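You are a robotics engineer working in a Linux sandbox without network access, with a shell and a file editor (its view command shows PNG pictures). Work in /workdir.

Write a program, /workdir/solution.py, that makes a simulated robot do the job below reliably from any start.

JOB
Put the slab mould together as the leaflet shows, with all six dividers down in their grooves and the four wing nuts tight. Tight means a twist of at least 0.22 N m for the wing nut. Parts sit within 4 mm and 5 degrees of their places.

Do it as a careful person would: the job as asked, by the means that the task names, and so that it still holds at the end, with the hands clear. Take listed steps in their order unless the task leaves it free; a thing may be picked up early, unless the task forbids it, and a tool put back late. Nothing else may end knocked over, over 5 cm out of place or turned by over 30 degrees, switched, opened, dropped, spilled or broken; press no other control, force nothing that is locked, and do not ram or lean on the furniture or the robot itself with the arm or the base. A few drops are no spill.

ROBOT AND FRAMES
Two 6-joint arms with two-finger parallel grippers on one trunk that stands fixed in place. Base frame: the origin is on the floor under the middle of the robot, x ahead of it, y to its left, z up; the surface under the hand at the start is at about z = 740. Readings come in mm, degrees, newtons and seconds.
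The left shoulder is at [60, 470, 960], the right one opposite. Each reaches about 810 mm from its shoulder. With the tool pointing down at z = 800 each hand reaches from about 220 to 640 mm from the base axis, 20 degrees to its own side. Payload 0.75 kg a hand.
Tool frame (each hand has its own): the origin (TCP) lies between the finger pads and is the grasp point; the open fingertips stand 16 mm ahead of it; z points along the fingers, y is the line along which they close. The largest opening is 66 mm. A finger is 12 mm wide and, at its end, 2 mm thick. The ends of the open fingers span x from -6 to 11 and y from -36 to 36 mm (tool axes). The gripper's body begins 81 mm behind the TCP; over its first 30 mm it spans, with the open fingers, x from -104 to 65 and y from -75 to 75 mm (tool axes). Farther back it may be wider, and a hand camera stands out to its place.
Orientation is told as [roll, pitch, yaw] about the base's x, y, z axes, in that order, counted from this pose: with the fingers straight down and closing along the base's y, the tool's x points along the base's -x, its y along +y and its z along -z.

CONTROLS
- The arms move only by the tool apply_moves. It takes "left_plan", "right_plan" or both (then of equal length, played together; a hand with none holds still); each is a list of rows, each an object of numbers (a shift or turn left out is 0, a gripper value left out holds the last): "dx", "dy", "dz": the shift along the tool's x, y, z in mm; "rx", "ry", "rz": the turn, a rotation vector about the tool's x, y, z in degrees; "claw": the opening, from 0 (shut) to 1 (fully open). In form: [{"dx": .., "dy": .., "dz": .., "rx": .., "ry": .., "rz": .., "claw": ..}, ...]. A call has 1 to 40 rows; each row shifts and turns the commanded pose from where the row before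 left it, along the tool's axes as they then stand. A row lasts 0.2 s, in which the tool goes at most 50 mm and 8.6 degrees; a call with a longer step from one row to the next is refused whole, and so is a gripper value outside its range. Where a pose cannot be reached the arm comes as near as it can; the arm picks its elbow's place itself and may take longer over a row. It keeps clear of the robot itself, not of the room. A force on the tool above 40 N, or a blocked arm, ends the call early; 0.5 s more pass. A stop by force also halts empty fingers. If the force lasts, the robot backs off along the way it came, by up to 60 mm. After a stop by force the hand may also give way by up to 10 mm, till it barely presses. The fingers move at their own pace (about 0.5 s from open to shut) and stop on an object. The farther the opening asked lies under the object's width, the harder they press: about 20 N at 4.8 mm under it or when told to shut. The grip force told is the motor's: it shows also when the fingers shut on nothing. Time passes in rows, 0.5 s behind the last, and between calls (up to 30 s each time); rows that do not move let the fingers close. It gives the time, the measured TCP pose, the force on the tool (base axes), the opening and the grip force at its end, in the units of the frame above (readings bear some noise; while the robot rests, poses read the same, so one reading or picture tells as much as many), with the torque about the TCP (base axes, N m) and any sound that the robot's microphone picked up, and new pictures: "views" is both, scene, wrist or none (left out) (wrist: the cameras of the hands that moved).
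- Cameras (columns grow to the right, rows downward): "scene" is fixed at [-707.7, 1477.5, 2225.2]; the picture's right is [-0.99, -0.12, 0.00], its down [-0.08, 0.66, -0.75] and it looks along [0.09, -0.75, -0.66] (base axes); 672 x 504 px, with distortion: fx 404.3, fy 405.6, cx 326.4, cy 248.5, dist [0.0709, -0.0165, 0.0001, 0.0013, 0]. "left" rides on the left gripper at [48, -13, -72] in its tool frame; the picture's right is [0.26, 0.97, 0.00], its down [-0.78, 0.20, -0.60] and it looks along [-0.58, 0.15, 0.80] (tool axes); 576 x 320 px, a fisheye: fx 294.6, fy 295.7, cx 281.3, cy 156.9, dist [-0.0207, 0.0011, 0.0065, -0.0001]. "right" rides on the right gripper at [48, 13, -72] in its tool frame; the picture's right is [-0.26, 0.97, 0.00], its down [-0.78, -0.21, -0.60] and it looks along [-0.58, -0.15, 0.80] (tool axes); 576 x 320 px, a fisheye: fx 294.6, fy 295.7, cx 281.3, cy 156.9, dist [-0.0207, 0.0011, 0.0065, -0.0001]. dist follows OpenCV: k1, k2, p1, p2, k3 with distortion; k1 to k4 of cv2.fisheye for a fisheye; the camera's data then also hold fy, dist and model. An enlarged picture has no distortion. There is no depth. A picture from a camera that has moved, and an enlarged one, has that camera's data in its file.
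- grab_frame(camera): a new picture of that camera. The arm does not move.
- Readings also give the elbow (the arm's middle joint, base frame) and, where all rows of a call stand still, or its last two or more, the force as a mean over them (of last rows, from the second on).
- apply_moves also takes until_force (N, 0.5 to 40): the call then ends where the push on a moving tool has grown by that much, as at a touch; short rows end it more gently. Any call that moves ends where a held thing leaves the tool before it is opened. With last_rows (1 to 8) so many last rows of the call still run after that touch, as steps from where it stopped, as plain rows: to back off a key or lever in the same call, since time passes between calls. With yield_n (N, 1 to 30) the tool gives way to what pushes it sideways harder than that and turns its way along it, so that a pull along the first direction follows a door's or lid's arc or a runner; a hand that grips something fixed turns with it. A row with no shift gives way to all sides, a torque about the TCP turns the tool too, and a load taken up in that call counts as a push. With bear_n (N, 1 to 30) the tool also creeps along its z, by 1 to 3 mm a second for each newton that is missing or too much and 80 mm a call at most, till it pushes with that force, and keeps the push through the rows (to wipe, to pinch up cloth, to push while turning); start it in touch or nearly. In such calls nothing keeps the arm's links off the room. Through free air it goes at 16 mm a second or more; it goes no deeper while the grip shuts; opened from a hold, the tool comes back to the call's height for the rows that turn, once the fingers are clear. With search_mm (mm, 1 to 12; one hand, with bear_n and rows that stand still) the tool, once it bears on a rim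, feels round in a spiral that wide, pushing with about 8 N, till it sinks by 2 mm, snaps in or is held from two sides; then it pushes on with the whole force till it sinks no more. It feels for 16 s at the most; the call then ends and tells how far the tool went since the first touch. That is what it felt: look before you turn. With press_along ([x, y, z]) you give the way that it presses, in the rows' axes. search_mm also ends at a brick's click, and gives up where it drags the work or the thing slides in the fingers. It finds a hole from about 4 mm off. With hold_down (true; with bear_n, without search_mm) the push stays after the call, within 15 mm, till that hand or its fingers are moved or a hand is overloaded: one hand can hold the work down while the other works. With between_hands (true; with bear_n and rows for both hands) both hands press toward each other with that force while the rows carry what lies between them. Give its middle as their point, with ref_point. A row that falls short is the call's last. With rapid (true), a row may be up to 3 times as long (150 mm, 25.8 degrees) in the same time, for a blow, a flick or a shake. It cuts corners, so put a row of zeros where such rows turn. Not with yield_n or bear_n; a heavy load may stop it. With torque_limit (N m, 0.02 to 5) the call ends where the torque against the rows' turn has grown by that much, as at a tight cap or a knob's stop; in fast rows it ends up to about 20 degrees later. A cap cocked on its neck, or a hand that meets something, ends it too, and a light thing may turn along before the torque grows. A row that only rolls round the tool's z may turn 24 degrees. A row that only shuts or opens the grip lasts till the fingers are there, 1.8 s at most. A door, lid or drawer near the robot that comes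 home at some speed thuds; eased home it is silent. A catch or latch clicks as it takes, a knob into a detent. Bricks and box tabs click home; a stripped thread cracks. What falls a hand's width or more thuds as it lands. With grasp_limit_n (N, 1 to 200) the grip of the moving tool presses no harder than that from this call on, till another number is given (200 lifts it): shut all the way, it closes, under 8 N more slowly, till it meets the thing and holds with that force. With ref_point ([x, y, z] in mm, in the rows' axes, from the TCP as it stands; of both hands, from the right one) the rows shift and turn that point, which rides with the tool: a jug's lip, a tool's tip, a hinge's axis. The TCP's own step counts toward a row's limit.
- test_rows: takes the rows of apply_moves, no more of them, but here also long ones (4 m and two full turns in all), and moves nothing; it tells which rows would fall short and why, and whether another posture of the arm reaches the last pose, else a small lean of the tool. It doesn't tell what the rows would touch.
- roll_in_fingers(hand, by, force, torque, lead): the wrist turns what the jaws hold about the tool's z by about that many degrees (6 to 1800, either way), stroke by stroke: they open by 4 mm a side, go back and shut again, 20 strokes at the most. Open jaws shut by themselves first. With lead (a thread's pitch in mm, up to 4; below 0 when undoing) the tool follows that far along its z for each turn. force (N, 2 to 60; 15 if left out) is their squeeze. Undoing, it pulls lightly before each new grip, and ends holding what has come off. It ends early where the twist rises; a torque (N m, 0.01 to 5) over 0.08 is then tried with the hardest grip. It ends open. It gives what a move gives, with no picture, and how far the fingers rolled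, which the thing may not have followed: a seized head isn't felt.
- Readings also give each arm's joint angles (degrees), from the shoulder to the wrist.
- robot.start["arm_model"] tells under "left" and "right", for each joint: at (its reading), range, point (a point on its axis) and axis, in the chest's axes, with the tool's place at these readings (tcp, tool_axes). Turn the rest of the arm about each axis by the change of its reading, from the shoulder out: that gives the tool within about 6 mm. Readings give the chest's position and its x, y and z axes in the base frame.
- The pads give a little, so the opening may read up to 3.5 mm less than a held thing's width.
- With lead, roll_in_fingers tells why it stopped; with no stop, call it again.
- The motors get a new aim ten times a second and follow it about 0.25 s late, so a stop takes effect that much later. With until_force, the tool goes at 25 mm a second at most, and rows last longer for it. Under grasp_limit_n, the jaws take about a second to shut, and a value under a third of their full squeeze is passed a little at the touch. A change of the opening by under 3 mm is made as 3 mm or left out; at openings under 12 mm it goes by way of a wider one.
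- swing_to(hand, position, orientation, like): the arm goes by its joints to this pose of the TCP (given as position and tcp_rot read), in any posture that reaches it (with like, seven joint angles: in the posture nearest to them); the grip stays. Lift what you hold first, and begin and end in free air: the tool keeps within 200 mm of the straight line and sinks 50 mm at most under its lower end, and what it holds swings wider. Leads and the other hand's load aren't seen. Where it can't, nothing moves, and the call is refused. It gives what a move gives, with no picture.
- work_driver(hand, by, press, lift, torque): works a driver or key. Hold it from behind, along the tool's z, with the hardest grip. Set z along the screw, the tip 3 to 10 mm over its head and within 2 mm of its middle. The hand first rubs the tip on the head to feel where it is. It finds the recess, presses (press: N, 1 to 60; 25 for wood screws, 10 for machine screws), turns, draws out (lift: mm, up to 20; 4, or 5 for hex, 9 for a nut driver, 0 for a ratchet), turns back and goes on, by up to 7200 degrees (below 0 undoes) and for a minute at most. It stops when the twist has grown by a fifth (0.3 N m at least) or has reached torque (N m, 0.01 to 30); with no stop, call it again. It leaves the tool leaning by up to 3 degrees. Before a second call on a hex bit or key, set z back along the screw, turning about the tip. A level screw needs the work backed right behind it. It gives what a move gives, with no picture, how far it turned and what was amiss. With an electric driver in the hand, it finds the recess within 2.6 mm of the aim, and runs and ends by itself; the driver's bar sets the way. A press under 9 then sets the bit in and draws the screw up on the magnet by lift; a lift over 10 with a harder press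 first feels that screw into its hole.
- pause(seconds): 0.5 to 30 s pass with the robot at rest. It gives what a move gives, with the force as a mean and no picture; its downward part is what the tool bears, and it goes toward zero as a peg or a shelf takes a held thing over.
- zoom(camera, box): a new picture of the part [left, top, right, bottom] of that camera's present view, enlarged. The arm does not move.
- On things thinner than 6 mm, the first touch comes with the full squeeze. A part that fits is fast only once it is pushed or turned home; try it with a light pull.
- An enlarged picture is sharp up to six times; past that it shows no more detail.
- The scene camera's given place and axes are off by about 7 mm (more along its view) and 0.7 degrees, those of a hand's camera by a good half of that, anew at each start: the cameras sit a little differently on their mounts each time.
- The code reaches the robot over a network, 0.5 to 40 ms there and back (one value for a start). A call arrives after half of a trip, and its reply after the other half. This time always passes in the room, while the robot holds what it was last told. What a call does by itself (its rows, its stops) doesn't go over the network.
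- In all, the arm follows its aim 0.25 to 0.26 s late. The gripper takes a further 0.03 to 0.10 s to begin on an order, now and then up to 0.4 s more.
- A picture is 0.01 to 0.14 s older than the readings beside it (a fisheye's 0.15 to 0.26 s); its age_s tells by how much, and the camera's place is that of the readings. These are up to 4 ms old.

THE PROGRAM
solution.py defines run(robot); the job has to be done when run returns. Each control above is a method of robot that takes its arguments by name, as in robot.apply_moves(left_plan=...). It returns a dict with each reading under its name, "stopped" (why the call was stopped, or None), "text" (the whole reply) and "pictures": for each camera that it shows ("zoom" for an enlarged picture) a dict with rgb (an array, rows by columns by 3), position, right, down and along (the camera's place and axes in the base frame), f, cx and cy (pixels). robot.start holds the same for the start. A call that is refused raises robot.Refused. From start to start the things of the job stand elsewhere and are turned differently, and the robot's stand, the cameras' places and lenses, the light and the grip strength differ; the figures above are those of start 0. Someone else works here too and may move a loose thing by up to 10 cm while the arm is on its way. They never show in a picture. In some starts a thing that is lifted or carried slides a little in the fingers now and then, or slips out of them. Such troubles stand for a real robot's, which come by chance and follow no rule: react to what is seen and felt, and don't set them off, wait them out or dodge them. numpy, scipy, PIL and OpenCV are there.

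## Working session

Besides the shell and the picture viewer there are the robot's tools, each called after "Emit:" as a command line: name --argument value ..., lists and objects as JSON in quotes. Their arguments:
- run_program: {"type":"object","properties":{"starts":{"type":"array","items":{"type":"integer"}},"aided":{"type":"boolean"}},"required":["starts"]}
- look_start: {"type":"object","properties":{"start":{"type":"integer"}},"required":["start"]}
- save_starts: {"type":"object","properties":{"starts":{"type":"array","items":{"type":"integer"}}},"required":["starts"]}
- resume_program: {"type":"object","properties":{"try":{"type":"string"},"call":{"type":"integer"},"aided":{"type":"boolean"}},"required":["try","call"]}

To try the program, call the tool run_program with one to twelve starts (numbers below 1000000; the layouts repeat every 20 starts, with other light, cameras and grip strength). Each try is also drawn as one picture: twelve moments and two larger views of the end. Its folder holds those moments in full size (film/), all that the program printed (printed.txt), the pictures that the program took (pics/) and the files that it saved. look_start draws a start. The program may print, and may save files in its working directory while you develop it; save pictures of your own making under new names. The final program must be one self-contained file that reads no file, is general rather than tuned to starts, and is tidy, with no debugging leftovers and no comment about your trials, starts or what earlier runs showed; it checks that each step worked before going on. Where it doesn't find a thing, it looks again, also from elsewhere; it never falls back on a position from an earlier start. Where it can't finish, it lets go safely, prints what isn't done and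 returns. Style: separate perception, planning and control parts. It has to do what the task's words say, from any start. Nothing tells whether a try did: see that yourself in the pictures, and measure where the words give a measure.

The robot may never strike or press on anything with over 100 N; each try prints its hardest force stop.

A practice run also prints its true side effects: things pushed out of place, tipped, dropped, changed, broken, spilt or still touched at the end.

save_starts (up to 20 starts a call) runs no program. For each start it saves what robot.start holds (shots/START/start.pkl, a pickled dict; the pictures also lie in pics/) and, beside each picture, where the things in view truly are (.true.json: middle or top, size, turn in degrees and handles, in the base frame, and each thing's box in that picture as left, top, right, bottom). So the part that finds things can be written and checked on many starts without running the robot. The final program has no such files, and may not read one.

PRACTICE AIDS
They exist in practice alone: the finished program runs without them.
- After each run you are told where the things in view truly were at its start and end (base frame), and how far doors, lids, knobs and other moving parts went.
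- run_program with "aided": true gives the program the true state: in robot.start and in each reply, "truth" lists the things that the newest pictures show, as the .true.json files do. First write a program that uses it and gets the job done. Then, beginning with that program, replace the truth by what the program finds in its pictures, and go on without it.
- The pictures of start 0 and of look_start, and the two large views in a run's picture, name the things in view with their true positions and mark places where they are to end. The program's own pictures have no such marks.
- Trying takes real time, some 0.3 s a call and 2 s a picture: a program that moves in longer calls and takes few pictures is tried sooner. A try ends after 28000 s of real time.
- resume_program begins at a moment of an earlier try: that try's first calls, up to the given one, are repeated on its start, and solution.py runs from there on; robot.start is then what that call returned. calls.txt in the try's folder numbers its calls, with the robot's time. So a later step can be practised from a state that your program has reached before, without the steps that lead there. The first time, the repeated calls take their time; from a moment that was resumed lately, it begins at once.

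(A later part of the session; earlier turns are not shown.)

View /tmp/m.png

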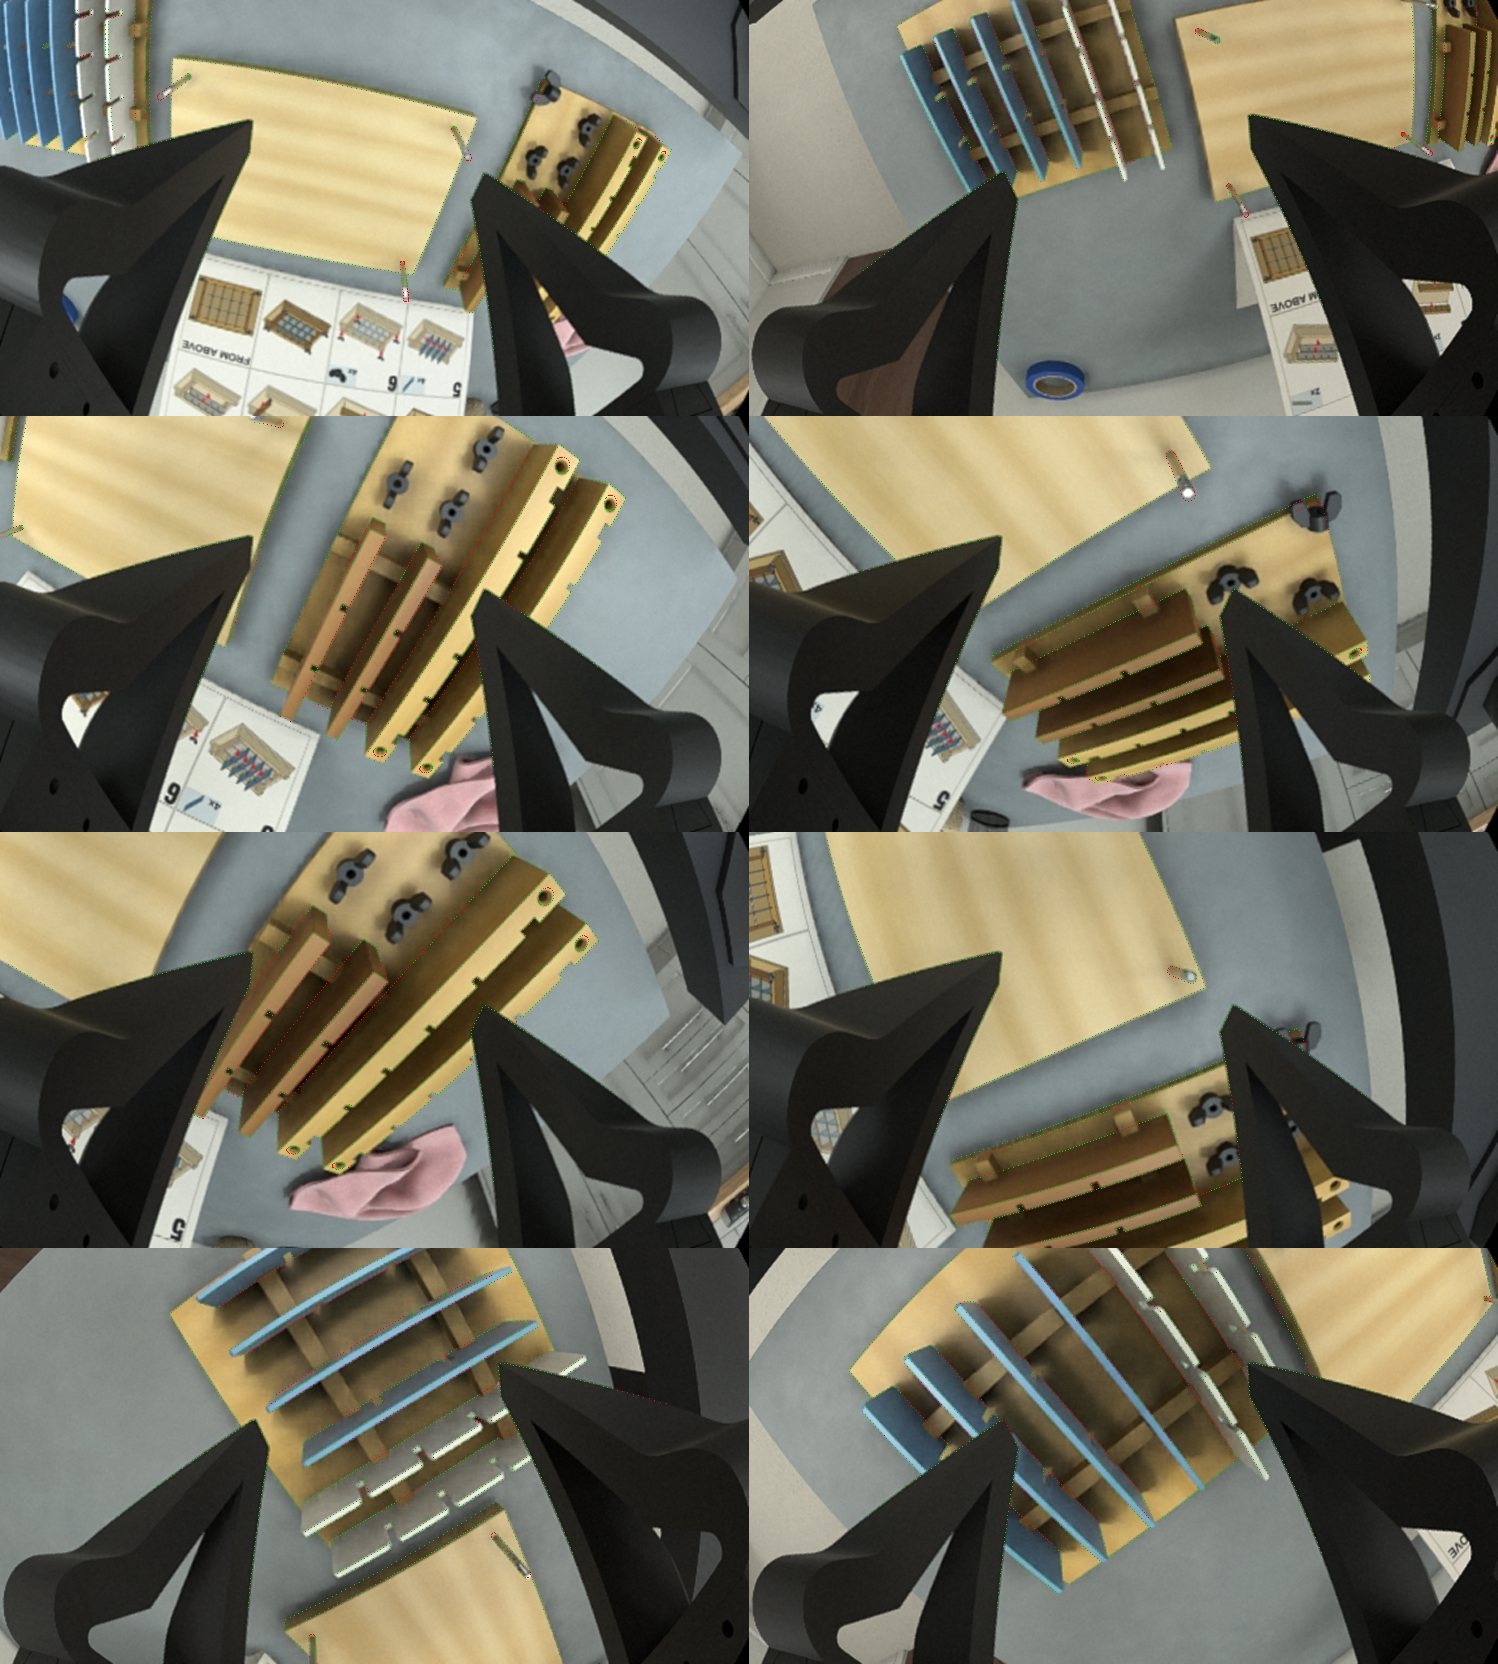

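```bash
cd /workdir; ls; ls src dev runs; wc -l src/* dev/*.py; cat src/a_common.py src/b_shapes.py
```

```text
dev
pics
runs
shots
solution.py
src
start0
dev:
base0.py
cal1.py
dbg.py
lib.py
mont.py
top.py

runs:
002_start1
003_start0
005_start0
006_start0
007_start0
007_start12
007_start9

src:
a_common.py
b_shapes.py
c_arm.py
d_belief.py
e_vision.py
  121 src/a_common.py
  225 src/b_shapes.py
   79 src/c_arm.py
  136 src/d_belief.py
  226 src/e_vision.py
   99 dev/base0.py
   22 dev/cal1.py
   39 dev/dbg.py
    7 dev/lib.py
   15 dev/mont.py
   31 dev/top.py
 1000 total
"""Assemble the slab mould with two arms.

The file has five parts: geometry (poses, meshes, the arms), perception (a joint
estimate of the things and of the arms' errors, fed by edges in the pictures),
planning (grips, reach, clearance), control (moves and skills) and the job.
Lengths are in mm and angles in degrees throughout.
"""
import itertools

import cv2
import numpy as np
from scipy import ndimage
from scipy.spatial.transform import Rotation

# ----------------------------------------------------------------------------
# Geometry: poses
# ----------------------------------------------------------------------------

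HANDS = ("left", "right")
OTHER = {"left": "right", "right": "left"}
RAD = np.pi / 180
UP = np.array([0.0, 0.0, 1.0])


def shift(x=0.0, y=0.0, z=0.0):
    T = np.eye(4)
    T[:3, 3] = x, y, z
    return T


def _turn(i, j, angle):
    T = np.eye(4)
    T[i, i] = T[j, j] = np.cos(angle * RAD)
    T[j, i] = np.sin(angle * RAD)
    T[i, j] = -T[j, i]
    return T


def rot_x(angle):
    return _turn(1, 2, angle)


def rot_y(angle):
    return _turn(2, 0, angle)


def rot_z(angle):
    return _turn(0, 1, angle)


def inv(T):
    out = np.eye(4)
    out[:3, :3] = T[:3, :3].T
    out[:3, 3] = -T[:3, :3].T @ T[:3, 3]
    return out


def to_pose(v):
    """The pose for a shift and a rotation vector."""
    T = shift(*v[:3])
    T[:3, :3] = cv2.Rodrigues(np.asarray(v[3:], float) * RAD)[0]
    return T


def to_vector(T):
    return np.r_[T[:3, 3], Rotation.from_matrix(T[:3, :3]).as_rotvec(degrees=True)]


def apply(T, points):
    return np.asarray(points, float) @ T[:3, :3].T + T[:3, 3]


def blend(A, B, share):
    """The pose that lies this share of the way from A to B."""
    return A @ to_pose(to_vector(inv(A) @ B) * share)


def turn_about(point, vector):
    """The rotation by a rotation vector about a point."""
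    return shift(*point) @ to_pose(np.r_[0, 0, 0, vector]) @ shift(*-np.asarray(point))


def adjoint(T):
    """Maps a small motion in the frame T to a twist about the world's origin."""
    R, t = T[:3, :3], T[:3, 3]
    A = np.zeros((6, 6))
    A[:3, :3] = R
    A[:3, 3:] = np.cross(t, R.T).T * RAD
    A[3:, 3:] = R * RAD
    return A


def norm(v):
    return np.linalg.norm(v, axis=-1)


def unit(v):
    v = np.asarray(v, float)
    return v / (norm(v)[..., None] + 1e-12)


def wrap(angle, period=360.0):
    return (angle + period / 2) % period - period / 2


def yaw_of(T):
    return np.arctan2(T[1, 0], T[0, 0]) / RAD


def angle_between(a, b):
    return np.arccos(np.clip(unit(a) @ unit(b), -1, 1)) / RAD


def tilt_of(T):
    return angle_between(T[:3, 2], UP)


def planar(x, y, z, yaw):
    return shift(x, y, z) @ rot_z(yaw)


# ----------------------------------------------------------------------------
# Geometry: the things as meshes
# ----------------------------------------------------------------------------

TABLE_Z = 740.0
BASE_SIZE = (320.0, 226.0, 15.0)
STUD_U, STUD_V, STUD_TOP = 140.0, 95.0, 80.0
HEIGHT = 50.0
HOLDER_FLOOR = 10.0
END_U = 119.0
LONG_V = 28.3
SHORT_U = (-67.8, -22.6, 22.6, 67.8)
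GROOVE_DEPTH, END_GROOVE, GROOVE = 5.0, 13.0, 5.0
SLOT, SLOT_DEPTH, LEAD_IN, CORNER = 5.5, 25.5, 2.0, 2.0
LENGTH = {"side": 304.0, "end": 179.0, "long": 235.0, "short": 179.0}
THICKNESS = {"side": 20.0, "end": 12.0, "long": 4.0, "short": 4.0}
HUB_RADIUS, HUB_HEIGHT, WING_THICKNESS = 8.3, 12.0, 5.5
WING = [(6.0, 3.0), (12.5, 3.0), (18.0, 9.5), (20.0, 18.5), (19.5, 21.5), (17.5, 23.5), (12.5, 24.0),
        (10.2, 22.8), (6.0, 12.0)]
TIP_Z = 15.5
MAX_GAP = 66.0

# Colour of an upward face, and how much darker (in log brightness) an upright one is.
MATERIALS = {
    "table": ((135, 148, 150), 0.0),
    "base": ((238, 208, 135), 0.6),
    "holder": ((205, 172, 102), 0.45),
    "side": ((250, 218, 135), 0.7),
    "sink": ((200, 170, 95), 0.0),
    "end": ((188, 138, 92), 0.6),
    "long": ((245, 243, 238), 0.45),
    "short": ((120, 165, 198), 0.65),
    "steel": ((150, 140, 118), 0.0),
    "nut": ((58, 60, 63), 0.0),
    "bore": ((22, 20, 18), 0.0),
    "robot": ((38, 36, 34), 0.0),
}


def tones(rgb, floor=12.0):
    """Log brightness, red against green and blue against both."""
    r, g, b = np.moveaxis(np.log(np.asarray(rgb, np.float32) + np.float32(floor)), -1, 0)
    return np.stack([0.3 * r + 0.55 * g + 0.15 * b, r - g, b - (r + g) / 2], -1)


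def triangulate(ring):
    """Ear clipping of a flat ring of points."""
    normal = np.cross(ring, np.roll(ring, -1, 0)).sum(0)
    left, out = list(range(len(ring))), []
    while len(left) > 2:
        for k in range(len(left)):
            ear = [left[k - 1], left[k], left[(k + 1) % len(left)]]
            a, b, c = ring[ear]
            rest = ring[[i for i in left if i not in ear]]
            sides = [np.cross(q - p, rest - p) @ normal > -1e-6 for p, q in ((a, b), (b, c), (c, a))]
            if np.cross(b - a, c - b) @ normal > 1e-6 and not np.all(sides, 0).any():
                out.append(ear)
                left.pop(k)
                break
        else:
            break
    return out


class Mesh:
    """Triangles that hide and collide, and edges that are looked for in pictures."""

    def __init__(self):
        self.tris, self.tri_look, self.edges, self.solids = [], [], [], []

    def loft(self, low, high, material, blur=0.05, solid=True):
        """Add the solid between two rings. blur: how ill-defined its edges are (None: not sought)."""
        low, high = np.array(low, float), np.array(high, float)
        if np.cross(low, np.roll(low, -1, 0)).sum(0) @ (high - low).mean(0) < 0:
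            low, high = low[::-1], high[::-1]
        low2, high2 = np.roll(low, -1, 0), np.roll(high, -1, 0)
        wall = unit(np.cross(high2 - low, high - low2))
        cap = unit(np.cross(low, low2).sum(0))
        ears = np.array(triangulate(low))
        tris = [*np.stack([low, low2, high2], 1), *np.stack([low, high2, high], 1),
                *high[ears], *low[ears[:, ::-1]]]
        colour, shade = MATERIALS[material]
        self.tris += tris
        self.tri_look += [np.r_[tones(colour), shade]] * len(tris)
        if blur is not None:
            for i in range(len(low)):
                self.edges += [(low[i], low2[i], wall[i], -cap, blur), (high[i], high2[i], wall[i], cap, blur),
                               (low[i], high[i], wall[i], wall[i - 1], blur)]
        if solid:
            both = np.r_[low, high]
            self.solids.append((both.min(0), both.max(0)))
        return self

    def upright(self, outline, z0, z1, material, **how):
        return self.loft([(x, y, z0) for x, y in outline], [(x, y, z1) for x, y in outline], material, **how)

    def plate(self, outline, thickness, material, **how):
        return self.loft([(x, -thickness / 2, z) for x, z in outline],
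                         [(x, thickness / 2, z) for x, z in outline], material, **how)

    def box(self, xs, ys, zs, material, **how):
        return self.upright(rectangle(xs, ys), *zs, material, **how)

    def done(self):
        self.tris, self.tri_look = np.array(self.tris), np.array(self.tri_look)
        self.normals = unit(np.cross(self.tris[:, 1] - self.tris[:, 0], self.tris[:, 2] - self.tris[:, 0]))
        corners = self.tris.reshape(-1, 3)
        self.low, self.high = corners.min(0), corners.max(0)
        self.centre, self.radius = (self.low + self.high) / 2, norm(self.high - self.low) / 2
        self.solids = np.array(self.solids)
        rows = [np.zeros((0, 15))]
        for index, (a, b, n0, n1, blur) in enumerate(self.edges):
            count = max(1, int(norm(b - a) / 1.2))
            share = (np.arange(count)[:, None] + 0.5) / count
            rows.append(np.c_[a + share * (b - a), np.tile(np.r_[(b - a) / count, n0, n1, blur, index], (count, 1)),
                              np.arange(count) - count // 2])
        self.samples = np.concatenate(rows)
        return self


def rectangle(xs, ys):
    return [(xs[0], ys[0]), (xs[1], ys[0]), (xs[1], ys[1]), (xs[0], ys[1])]


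def circle(x, y, radius, count=20):
    angles = (np.arange(count) + 0.5) * 2 * np.pi / count
    return np.c_[x + radius * np.cos(angles), y + radius * np.sin(angles)]


def wall_mesh(kind, grooves):
    """A wall along x that stands on z = 0, with its grooves (place, width) towards +y."""
    a, b = LENGTH[kind] / 2, THICKNESS[kind] / 2
    outline = [(a, b), (a, -b), (-a, -b), (-a, b)]
    for x, width in sorted(grooves):
        outline += [(x - width / 2, b), (x - width / 2, b - GROOVE_DEPTH),
                    (x + width / 2, b - GROOVE_DEPTH), (x + width / 2, b)]
    mesh = Mesh().upright(outline, 0, HEIGHT, kind)
    if kind == "side":
        for x in (-STUD_U, STUD_U):
            mesh.upright(circle(x, 0, 6.0), HEIGHT - 0.5, HEIGHT + 0.01, "sink", blur=0.1, solid=False)
    return mesh.done()


def divider_mesh(kind, slots, open_at_top):
    a = LENGTH[kind] / 2
    outline = [(a - CORNER, 0), (a, CORNER), (a, HEIGHT - CORNER), (a - CORNER, HEIGHT), (CORNER - a, HEIGHT),
               (-a, HEIGHT - CORNER), (-a, CORNER), (CORNER - a, 0)]
    for x in sorted(slots):
        w = SLOT / 2
        outline += [(x - w - LEAD_IN, 0), (x - w, LEAD_IN), (x - w, SLOT_DEPTH),
                    (x + w, SLOT_DEPTH), (x + w, LEAD_IN), (x + w + LEAD_IN, 0)]
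    if open_at_top:
        outline = [(x, HEIGHT - z) for x, z in outline]
    return Mesh().plate(outline, THICKNESS[kind], kind).done()


STUDS = [(u * STUD_U, v * STUD_V) for u in (-1, 1) for v in (-1, 1)]


def base_mesh():
    a, b, top = BASE_SIZE[0] / 2, BASE_SIZE[1] / 2, BASE_SIZE[2]
    mesh = Mesh().box((-a, a), (-b, b), (0, top), "base", blur=0.2)
    for u, v in STUDS:
        mesh.upright(circle(u, v, 3.0, 12), top, STUD_TOP - 1.0, "steel", blur=0.15)
    return mesh.done()


def holder_mesh(size, blocks):
    mesh = Mesh().box((-size[0] / 2, size[0] / 2), (-size[1] / 2, size[1] / 2), (0, HOLDER_FLOOR), "holder", blur=0.25)
    for xs, ys in blocks:
        mesh.box(xs, ys, (HOLDER_FLOOR, 24.0), "holder", blur=None)
    return mesh.done()


def nut_mesh():
    mesh = Mesh().upright(circle(0, 0, HUB_RADIUS), 0, HUB_HEIGHT, "nut", blur=0.1)
    mesh.upright(circle(0, 0, 3.1, 16), -0.01, HUB_HEIGHT + 0.01, "bore", blur=0.1, solid=False)
    for sign in (-1, 1):
        mesh.plate([(sign * x, z) for x, z in WING], WING_THICKNESS, "nut", blur=0.25)
    return mesh.done()


# Sections of a finger: tool z, x from and to, inner and outer face from the half opening.
FINGER = [(TIP_Z, -1.9, 7.8, 0.0, 1.3), (-27.5, -17.0, 16.9, 4.2, 19.6), (-58.0, -28.0, 33.0, 6.5, 26.0)]


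def finger_mesh(sign):
    rings = [[(x, sign * y, z) for x, y in rectangle((x0, x1), (y0, y1))] for z, x0, x1, y0, y1 in FINGER]
    return Mesh().loft(rings[0], rings[1], "robot", blur=0.1).loft(rings[1], rings[2], "robot", blur=None).done()


def palm_mesh():
    mesh = Mesh()
    for xs, ys, zs in (((-24, 28), (-76, 76), (-102, -76)), ((-26, 30), (-26, 26), (-215, -102)),
                       ((-106, -26), (-26, 26), (-145, -95))):
        mesh.box(xs, ys, zs, "robot", blur=None)
    return mesh.done()


def build_meshes():
    return {
        "base": base_mesh(),
        "side": wall_mesh("side", [(-END_U, END_GROOVE), (END_U, END_GROOVE)] + [(u, GROOVE) for u in SHORT_U]),
        "end": wall_mesh("end", [(-LONG_V, GROOVE), (LONG_V, GROOVE)]),
        "long": divider_mesh("long", SHORT_U, True),
        "short": divider_mesh("short", (-LONG_V, LONG_V), False),
        "nut": nut_mesh(),
        "wall holder": holder_mesh(WALL_HOLDER, WALL_BLOCKS),
        "divider holder": holder_mesh(DIVIDER_HOLDER, DIVIDER_BLOCKS),
        "finger+": finger_mesh(1),
        "finger-": finger_mesh(-1),
        "palm": palm_mesh(),
    }


# The holders' frames have x along the parts that stand in them. Slots: kind and place.
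WALL_HOLDER, DIVIDER_HOLDER = (310.0, 190.0), (245.0, 236.0)
WALL_SLOTS = [("end", 55.0, -70.0), ("end", 55.0, -26.0), ("side", 0.0, 20.0), ("side", 0.0, 70.0)]
DIVIDER_SLOTS = [(kind, 0.0, y) for kind, y in zip(["long"] * 2 + ["short"] * 4, range(100, -101, -40))]
WALL_BLOCKS = []
DIVIDER_BLOCKS = []

MESHES = build_meshes()
```

```bash
cd /workdir; cat src/c_arm.py src/d_belief.py
```

```text
# ----------------------------------------------------------------------------
# Geometry: the arms
# ----------------------------------------------------------------------------

TOOL_DOWN = rot_y(180)


def read_pose(reply, hand):
    roll, pitch, yaw = reply[hand + "_tcp_rot"]
    return shift(*reply[hand + "_position"]) @ rot_z(yaw) @ rot_y(pitch) @ rot_x(roll) @ TOOL_DOWN


def read_joints(reply, hand):
    return np.delete(np.array(reply[hand + "_joint angles"], float), 2)


class Arm:
    """Waist, shoulder and elbow, then a spherical wrist."""

    def __init__(self, start, hand):
        model = start["arm_model"][hand]
        points = np.array(model["point"]) + np.round(start["chest position"])
        self.shoulder = points[1]
        self.mirror = np.sign(model["axis"][0][2])
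        upper = points[3] - points[1]
        self.upper, self.fore = norm(upper), norm(points[5] - points[3])
        self.tool = norm(np.subtract(model["tcp"], model["point"][5]))
        heading = rot_z(self.mirror * model["at"][0])[:3, 0]
        self.crook = np.arctan2(upper @ heading, upper[2]) / RAD - model["at"][1]
        self.low, self.high = np.delete(np.array(model["range"]), 2, 0).T
        self.reach = self.upper + self.fore

    def frames(self, q):
        """The frame behind each joint, and the tool's."""
        waist = shift(*self.shoulder) @ rot_z(self.mirror * q[0])
        upper = waist @ rot_y(q[1] + self.crook)
        fore = upper @ shift(z=self.upper) @ rot_y(q[2] - self.crook)
        roll = fore @ shift(z=self.fore) @ rot_z(self.mirror * q[3])
        wrist = roll @ rot_y(q[4])
        return waist, upper, fore, roll, wrist, wrist @ rot_z(self.mirror * q[5]) @ shift(z=self.tool)

    def forward(self, q):
        return self.frames(q)[-1]

    def twists(self, q):
        """The tool's twist about the world's origin for a degree of each joint."""
        frames = np.array(self.frames(q))
        axes = np.array([T[:3, 1] if k in (1, 2, 4) else self.mirror * T[:3, 2] for k, T in enumerate(frames)])
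        return np.r_[np.cross(frames[:, :3, 3], axes).T, axes.T] * RAD

    def stretch(self, T):
        """How far the wrist is from the shoulder."""
        return norm(T[:3, 3] - self.tool * T[:3, 2] - self.shoulder)

    def inverse(self, T):
        """Joint angles with the elbow up and the wrist bent down; None beyond reach."""
        w = T[:3, 3] - self.tool * T[:3, 2] - self.shoulder
        cosine = (w @ w - self.upper ** 2 - self.fore ** 2) / (2 * self.upper * self.fore)
        if abs(cosine) >= 1:
            return None
        bend = np.arccos(cosine)
        heading = np.arctan2(w[1], w[0]) / RAD
        lean = (np.arctan2(np.hypot(w[0], w[1]), w[2])
                - np.arctan2(self.fore * np.sin(bend), self.upper + self.fore * cosine)) / RAD
        M = (rot_z(heading) @ rot_y(lean + bend / RAD))[:3, :3].T @ T[:3, :3]
        return np.array([self.mirror * heading, lean - self.crook, bend / RAD + self.crook,
                         self.mirror * np.arctan2(M[1, 2], M[0, 2]) / RAD, np.arccos(np.clip(M[2, 2], -1, 1)) / RAD,
                         self.mirror * np.arctan2(M[2, 1], -M[2, 0]) / RAD])

    def load(self, q):
        """Gravity's moment on each joint, for a unit weight at each of three places along the arm."""
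        frames = self.frames(q)
        places = [frames[2][:3, 3], frames[3][:3, 3], apply(frames[5], (-10, 0, -110))]
        twists = self.twists(q) / RAD
        moments = np.array([-(twists[:3].T + np.cross(twists[3:].T, p))[:, 2] for p in places]) / 300
        moments[0, 2:] = 0
        return moments


# ----------------------------------------------------------------------------
# Perception: what is believed about the things and the arms' errors
# ----------------------------------------------------------------------------

OFFSET_SPREAD = np.array([1.5, 1.5, 1.5, 2.0, 2.0, 2.0])
SAG_MEAN = np.zeros(4)
SAG_SPREAD = np.array([1.0, 1.0, 1.5, 1.5])
SLACK_SPREAD = np.array([0.3, 0.3, 0.3, 0.5, 0.5, 0.5])
MOUNT_SPREAD = (3.0, 3.0, 3.0, 0.4, 0.4, 0.4)


class Body:
    """A thing, its pose in its parent's frame (a body, a hand or None) and its rows in the state."""

    def __init__(self, kind, rows):
        self.kind, self.rows = kind, rows
        self.mesh = MESHES.get(kind)
        self.parent, self.local, self.known = None, np.eye(4), False


class Belief:
    """One Gaussian over the arms' joint errors, the cameras' mounts and all poses."""

    def __init__(self, start):
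        self.arms = {hand: Arm(start, hand) for hand in HANDS}
        self.mean, self.cov = np.zeros(0), np.zeros((0, 0))
        self.bodies, self.rows, self.joints, self.gap = {}, {}, {}, {}
        for hand in HANDS:
            self.rows[hand] = self._grow(np.r_[OFFSET_SPREAD, SAG_SPREAD, SLACK_SPREAD])
            self.mean[self.rows[hand][6:10]] = SAG_MEAN
            self.joints[hand] = read_joints(start, hand)
            mount = inv(read_pose(start, hand)) @ camera_pose(start["pictures"][hand])
            self.put(hand + " camera", "camera", hand, mount, MOUNT_SPREAD)
            self.put(hand + " palm", "palm", hand, np.eye(4), np.zeros(6))
        self.put("scene camera", "camera", None, camera_pose(start["pictures"]["scene"]), (7, 7, 12, 0.6, 0.6, 0.6))
        self.follow(start)

    def _grow(self, spread):
        rows = len(self.mean) + np.arange(len(spread))
        self.mean = np.r_[self.mean, np.zeros(len(spread))]
        self.cov = np.pad(self.cov, (0, len(spread)))
        self.cov[rows, rows] = np.square(spread)
        return rows

    def put(self, name, kind, parent, local, spread):
        """Start a body's estimate afresh."""
        if name not in self.bodies:
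            self.bodies[name] = Body(kind, self._grow(np.zeros(6)))
        body = self.bodies[name]
        body.parent, body.local, body.known = parent, local, True
        self.cov[body.rows, :] = self.cov[:, body.rows] = 0
        self.cov[body.rows, body.rows] = np.square(spread)

    def loosen(self, name, spread):
        """Allow for a motion of the body that was not seen."""
        rows = self.bodies[name].rows
        self.cov[rows, rows] += np.square(spread)

    def attach(self, name, parent):
        """Let the body ride with another parent from now on, where it is."""
        body = self.bodies[name]
        T, twist = self.frame(name)
        above, above_twist = self.frame(parent)
        change = np.eye(len(self.mean))
        change[body.rows] = np.linalg.solve(adjoint(T), twist - above_twist)
        self.cov = change @ self.cov @ change.T
        body.parent, body.local = parent, inv(above) @ T

    def follow(self, reply):
        """Take new readings: a joint that has moved has a new share of slack."""
        for hand in HANDS:
            q = read_joints(reply, hand)
            keep = np.exp(-np.abs(q - self.joints[hand]) / 6.0 - 0.002)
            rows = self.rows[hand][10:]
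            self.mean[rows] *= keep
            self.cov[rows, :] *= keep[:, None]
            self.cov[:, rows] *= keep
            self.cov[rows, rows] += (1 - keep ** 2) * SLACK_SPREAD ** 2
            self.joints[hand], self.gap[hand] = q, reply[hand + "_finger_gap"]
            for sign, kind in ((1, "finger+"), (-1, "finger-")):
                self.put(f"{hand} {kind}", kind, hand, shift(y=sign * self.gap[hand] / 2), (0, 0.1, 0, 0, 0, 0))

    def error_terms(self, hand, q):
        """How the joints' true angles depart from the readings q, per unit of the arm's rows."""
        load = self.arms[hand].load(q)
        sag = np.zeros((6, 4))
        sag[1:5] = np.diag([0.4 * load[0, 1] + 0.3 * load[1, 1] + 0.5 * load[2, 1],
                            0.4 * load[1, 2] + 0.6 * load[2, 2], 3 * load[2, 3], 3 * load[2, 4]])
        return np.c_[np.eye(6), sag, np.eye(6)]

    def true_joints(self, hand, q):
        return q + self.error_terms(hand, q) @ self.mean[self.rows[hand]]

    def frame(self, name, step=None):
        """World pose of a body or hand, and its twist per unit of each state; step: a trial change."""
        twist = np.zeros((6, len(self.mean)))
        if name is None:
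            return np.eye(4), twist
        if name in HANDS:
            rows, q = self.rows[name], self.joints[name]
            terms = self.error_terms(name, q)
            q = q + terms @ (self.mean[rows] + (0 if step is None else step[rows]))
            twist[:, rows] = self.arms[name].twists(q) @ terms
            return self.arms[name].forward(q), twist
        body = self.bodies[name]
        above, twist = self.frame(body.parent, step)
        T = above @ body.local
        if step is not None:
            T = T @ to_pose(step[body.rows])
        twist[:, body.rows] += adjoint(T)
        return T, twist

    def pose(self, name):
        if name is None:
            return np.eye(4)
        if name in HANDS:
            return self.arms[name].forward(self.true_joints(name, self.joints[name]))
        return self.pose(self.bodies[name].parent) @ self.bodies[name].local

    def doubt(self, name, other=None):
        """Standard deviations of a body's pose against another's, in its own axes."""
        T, twist = self.frame(name)
        J = np.linalg.solve(adjoint(T), twist - self.frame(other)[1])
        return np.sqrt(np.maximum(np.diag(J @ self.cov @ J.T), 0))

    def commit(self, step, cov):
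        self.mean += step
        self.cov = (cov + cov.T) / 2
        for body in self.bodies.values():
            body.local = body.local @ to_pose(step[body.rows])
            self.mean[body.rows] = 0

    def visible(self):
        return [name for name, body in self.bodies.items() if body.known and body.mesh is not None]
```

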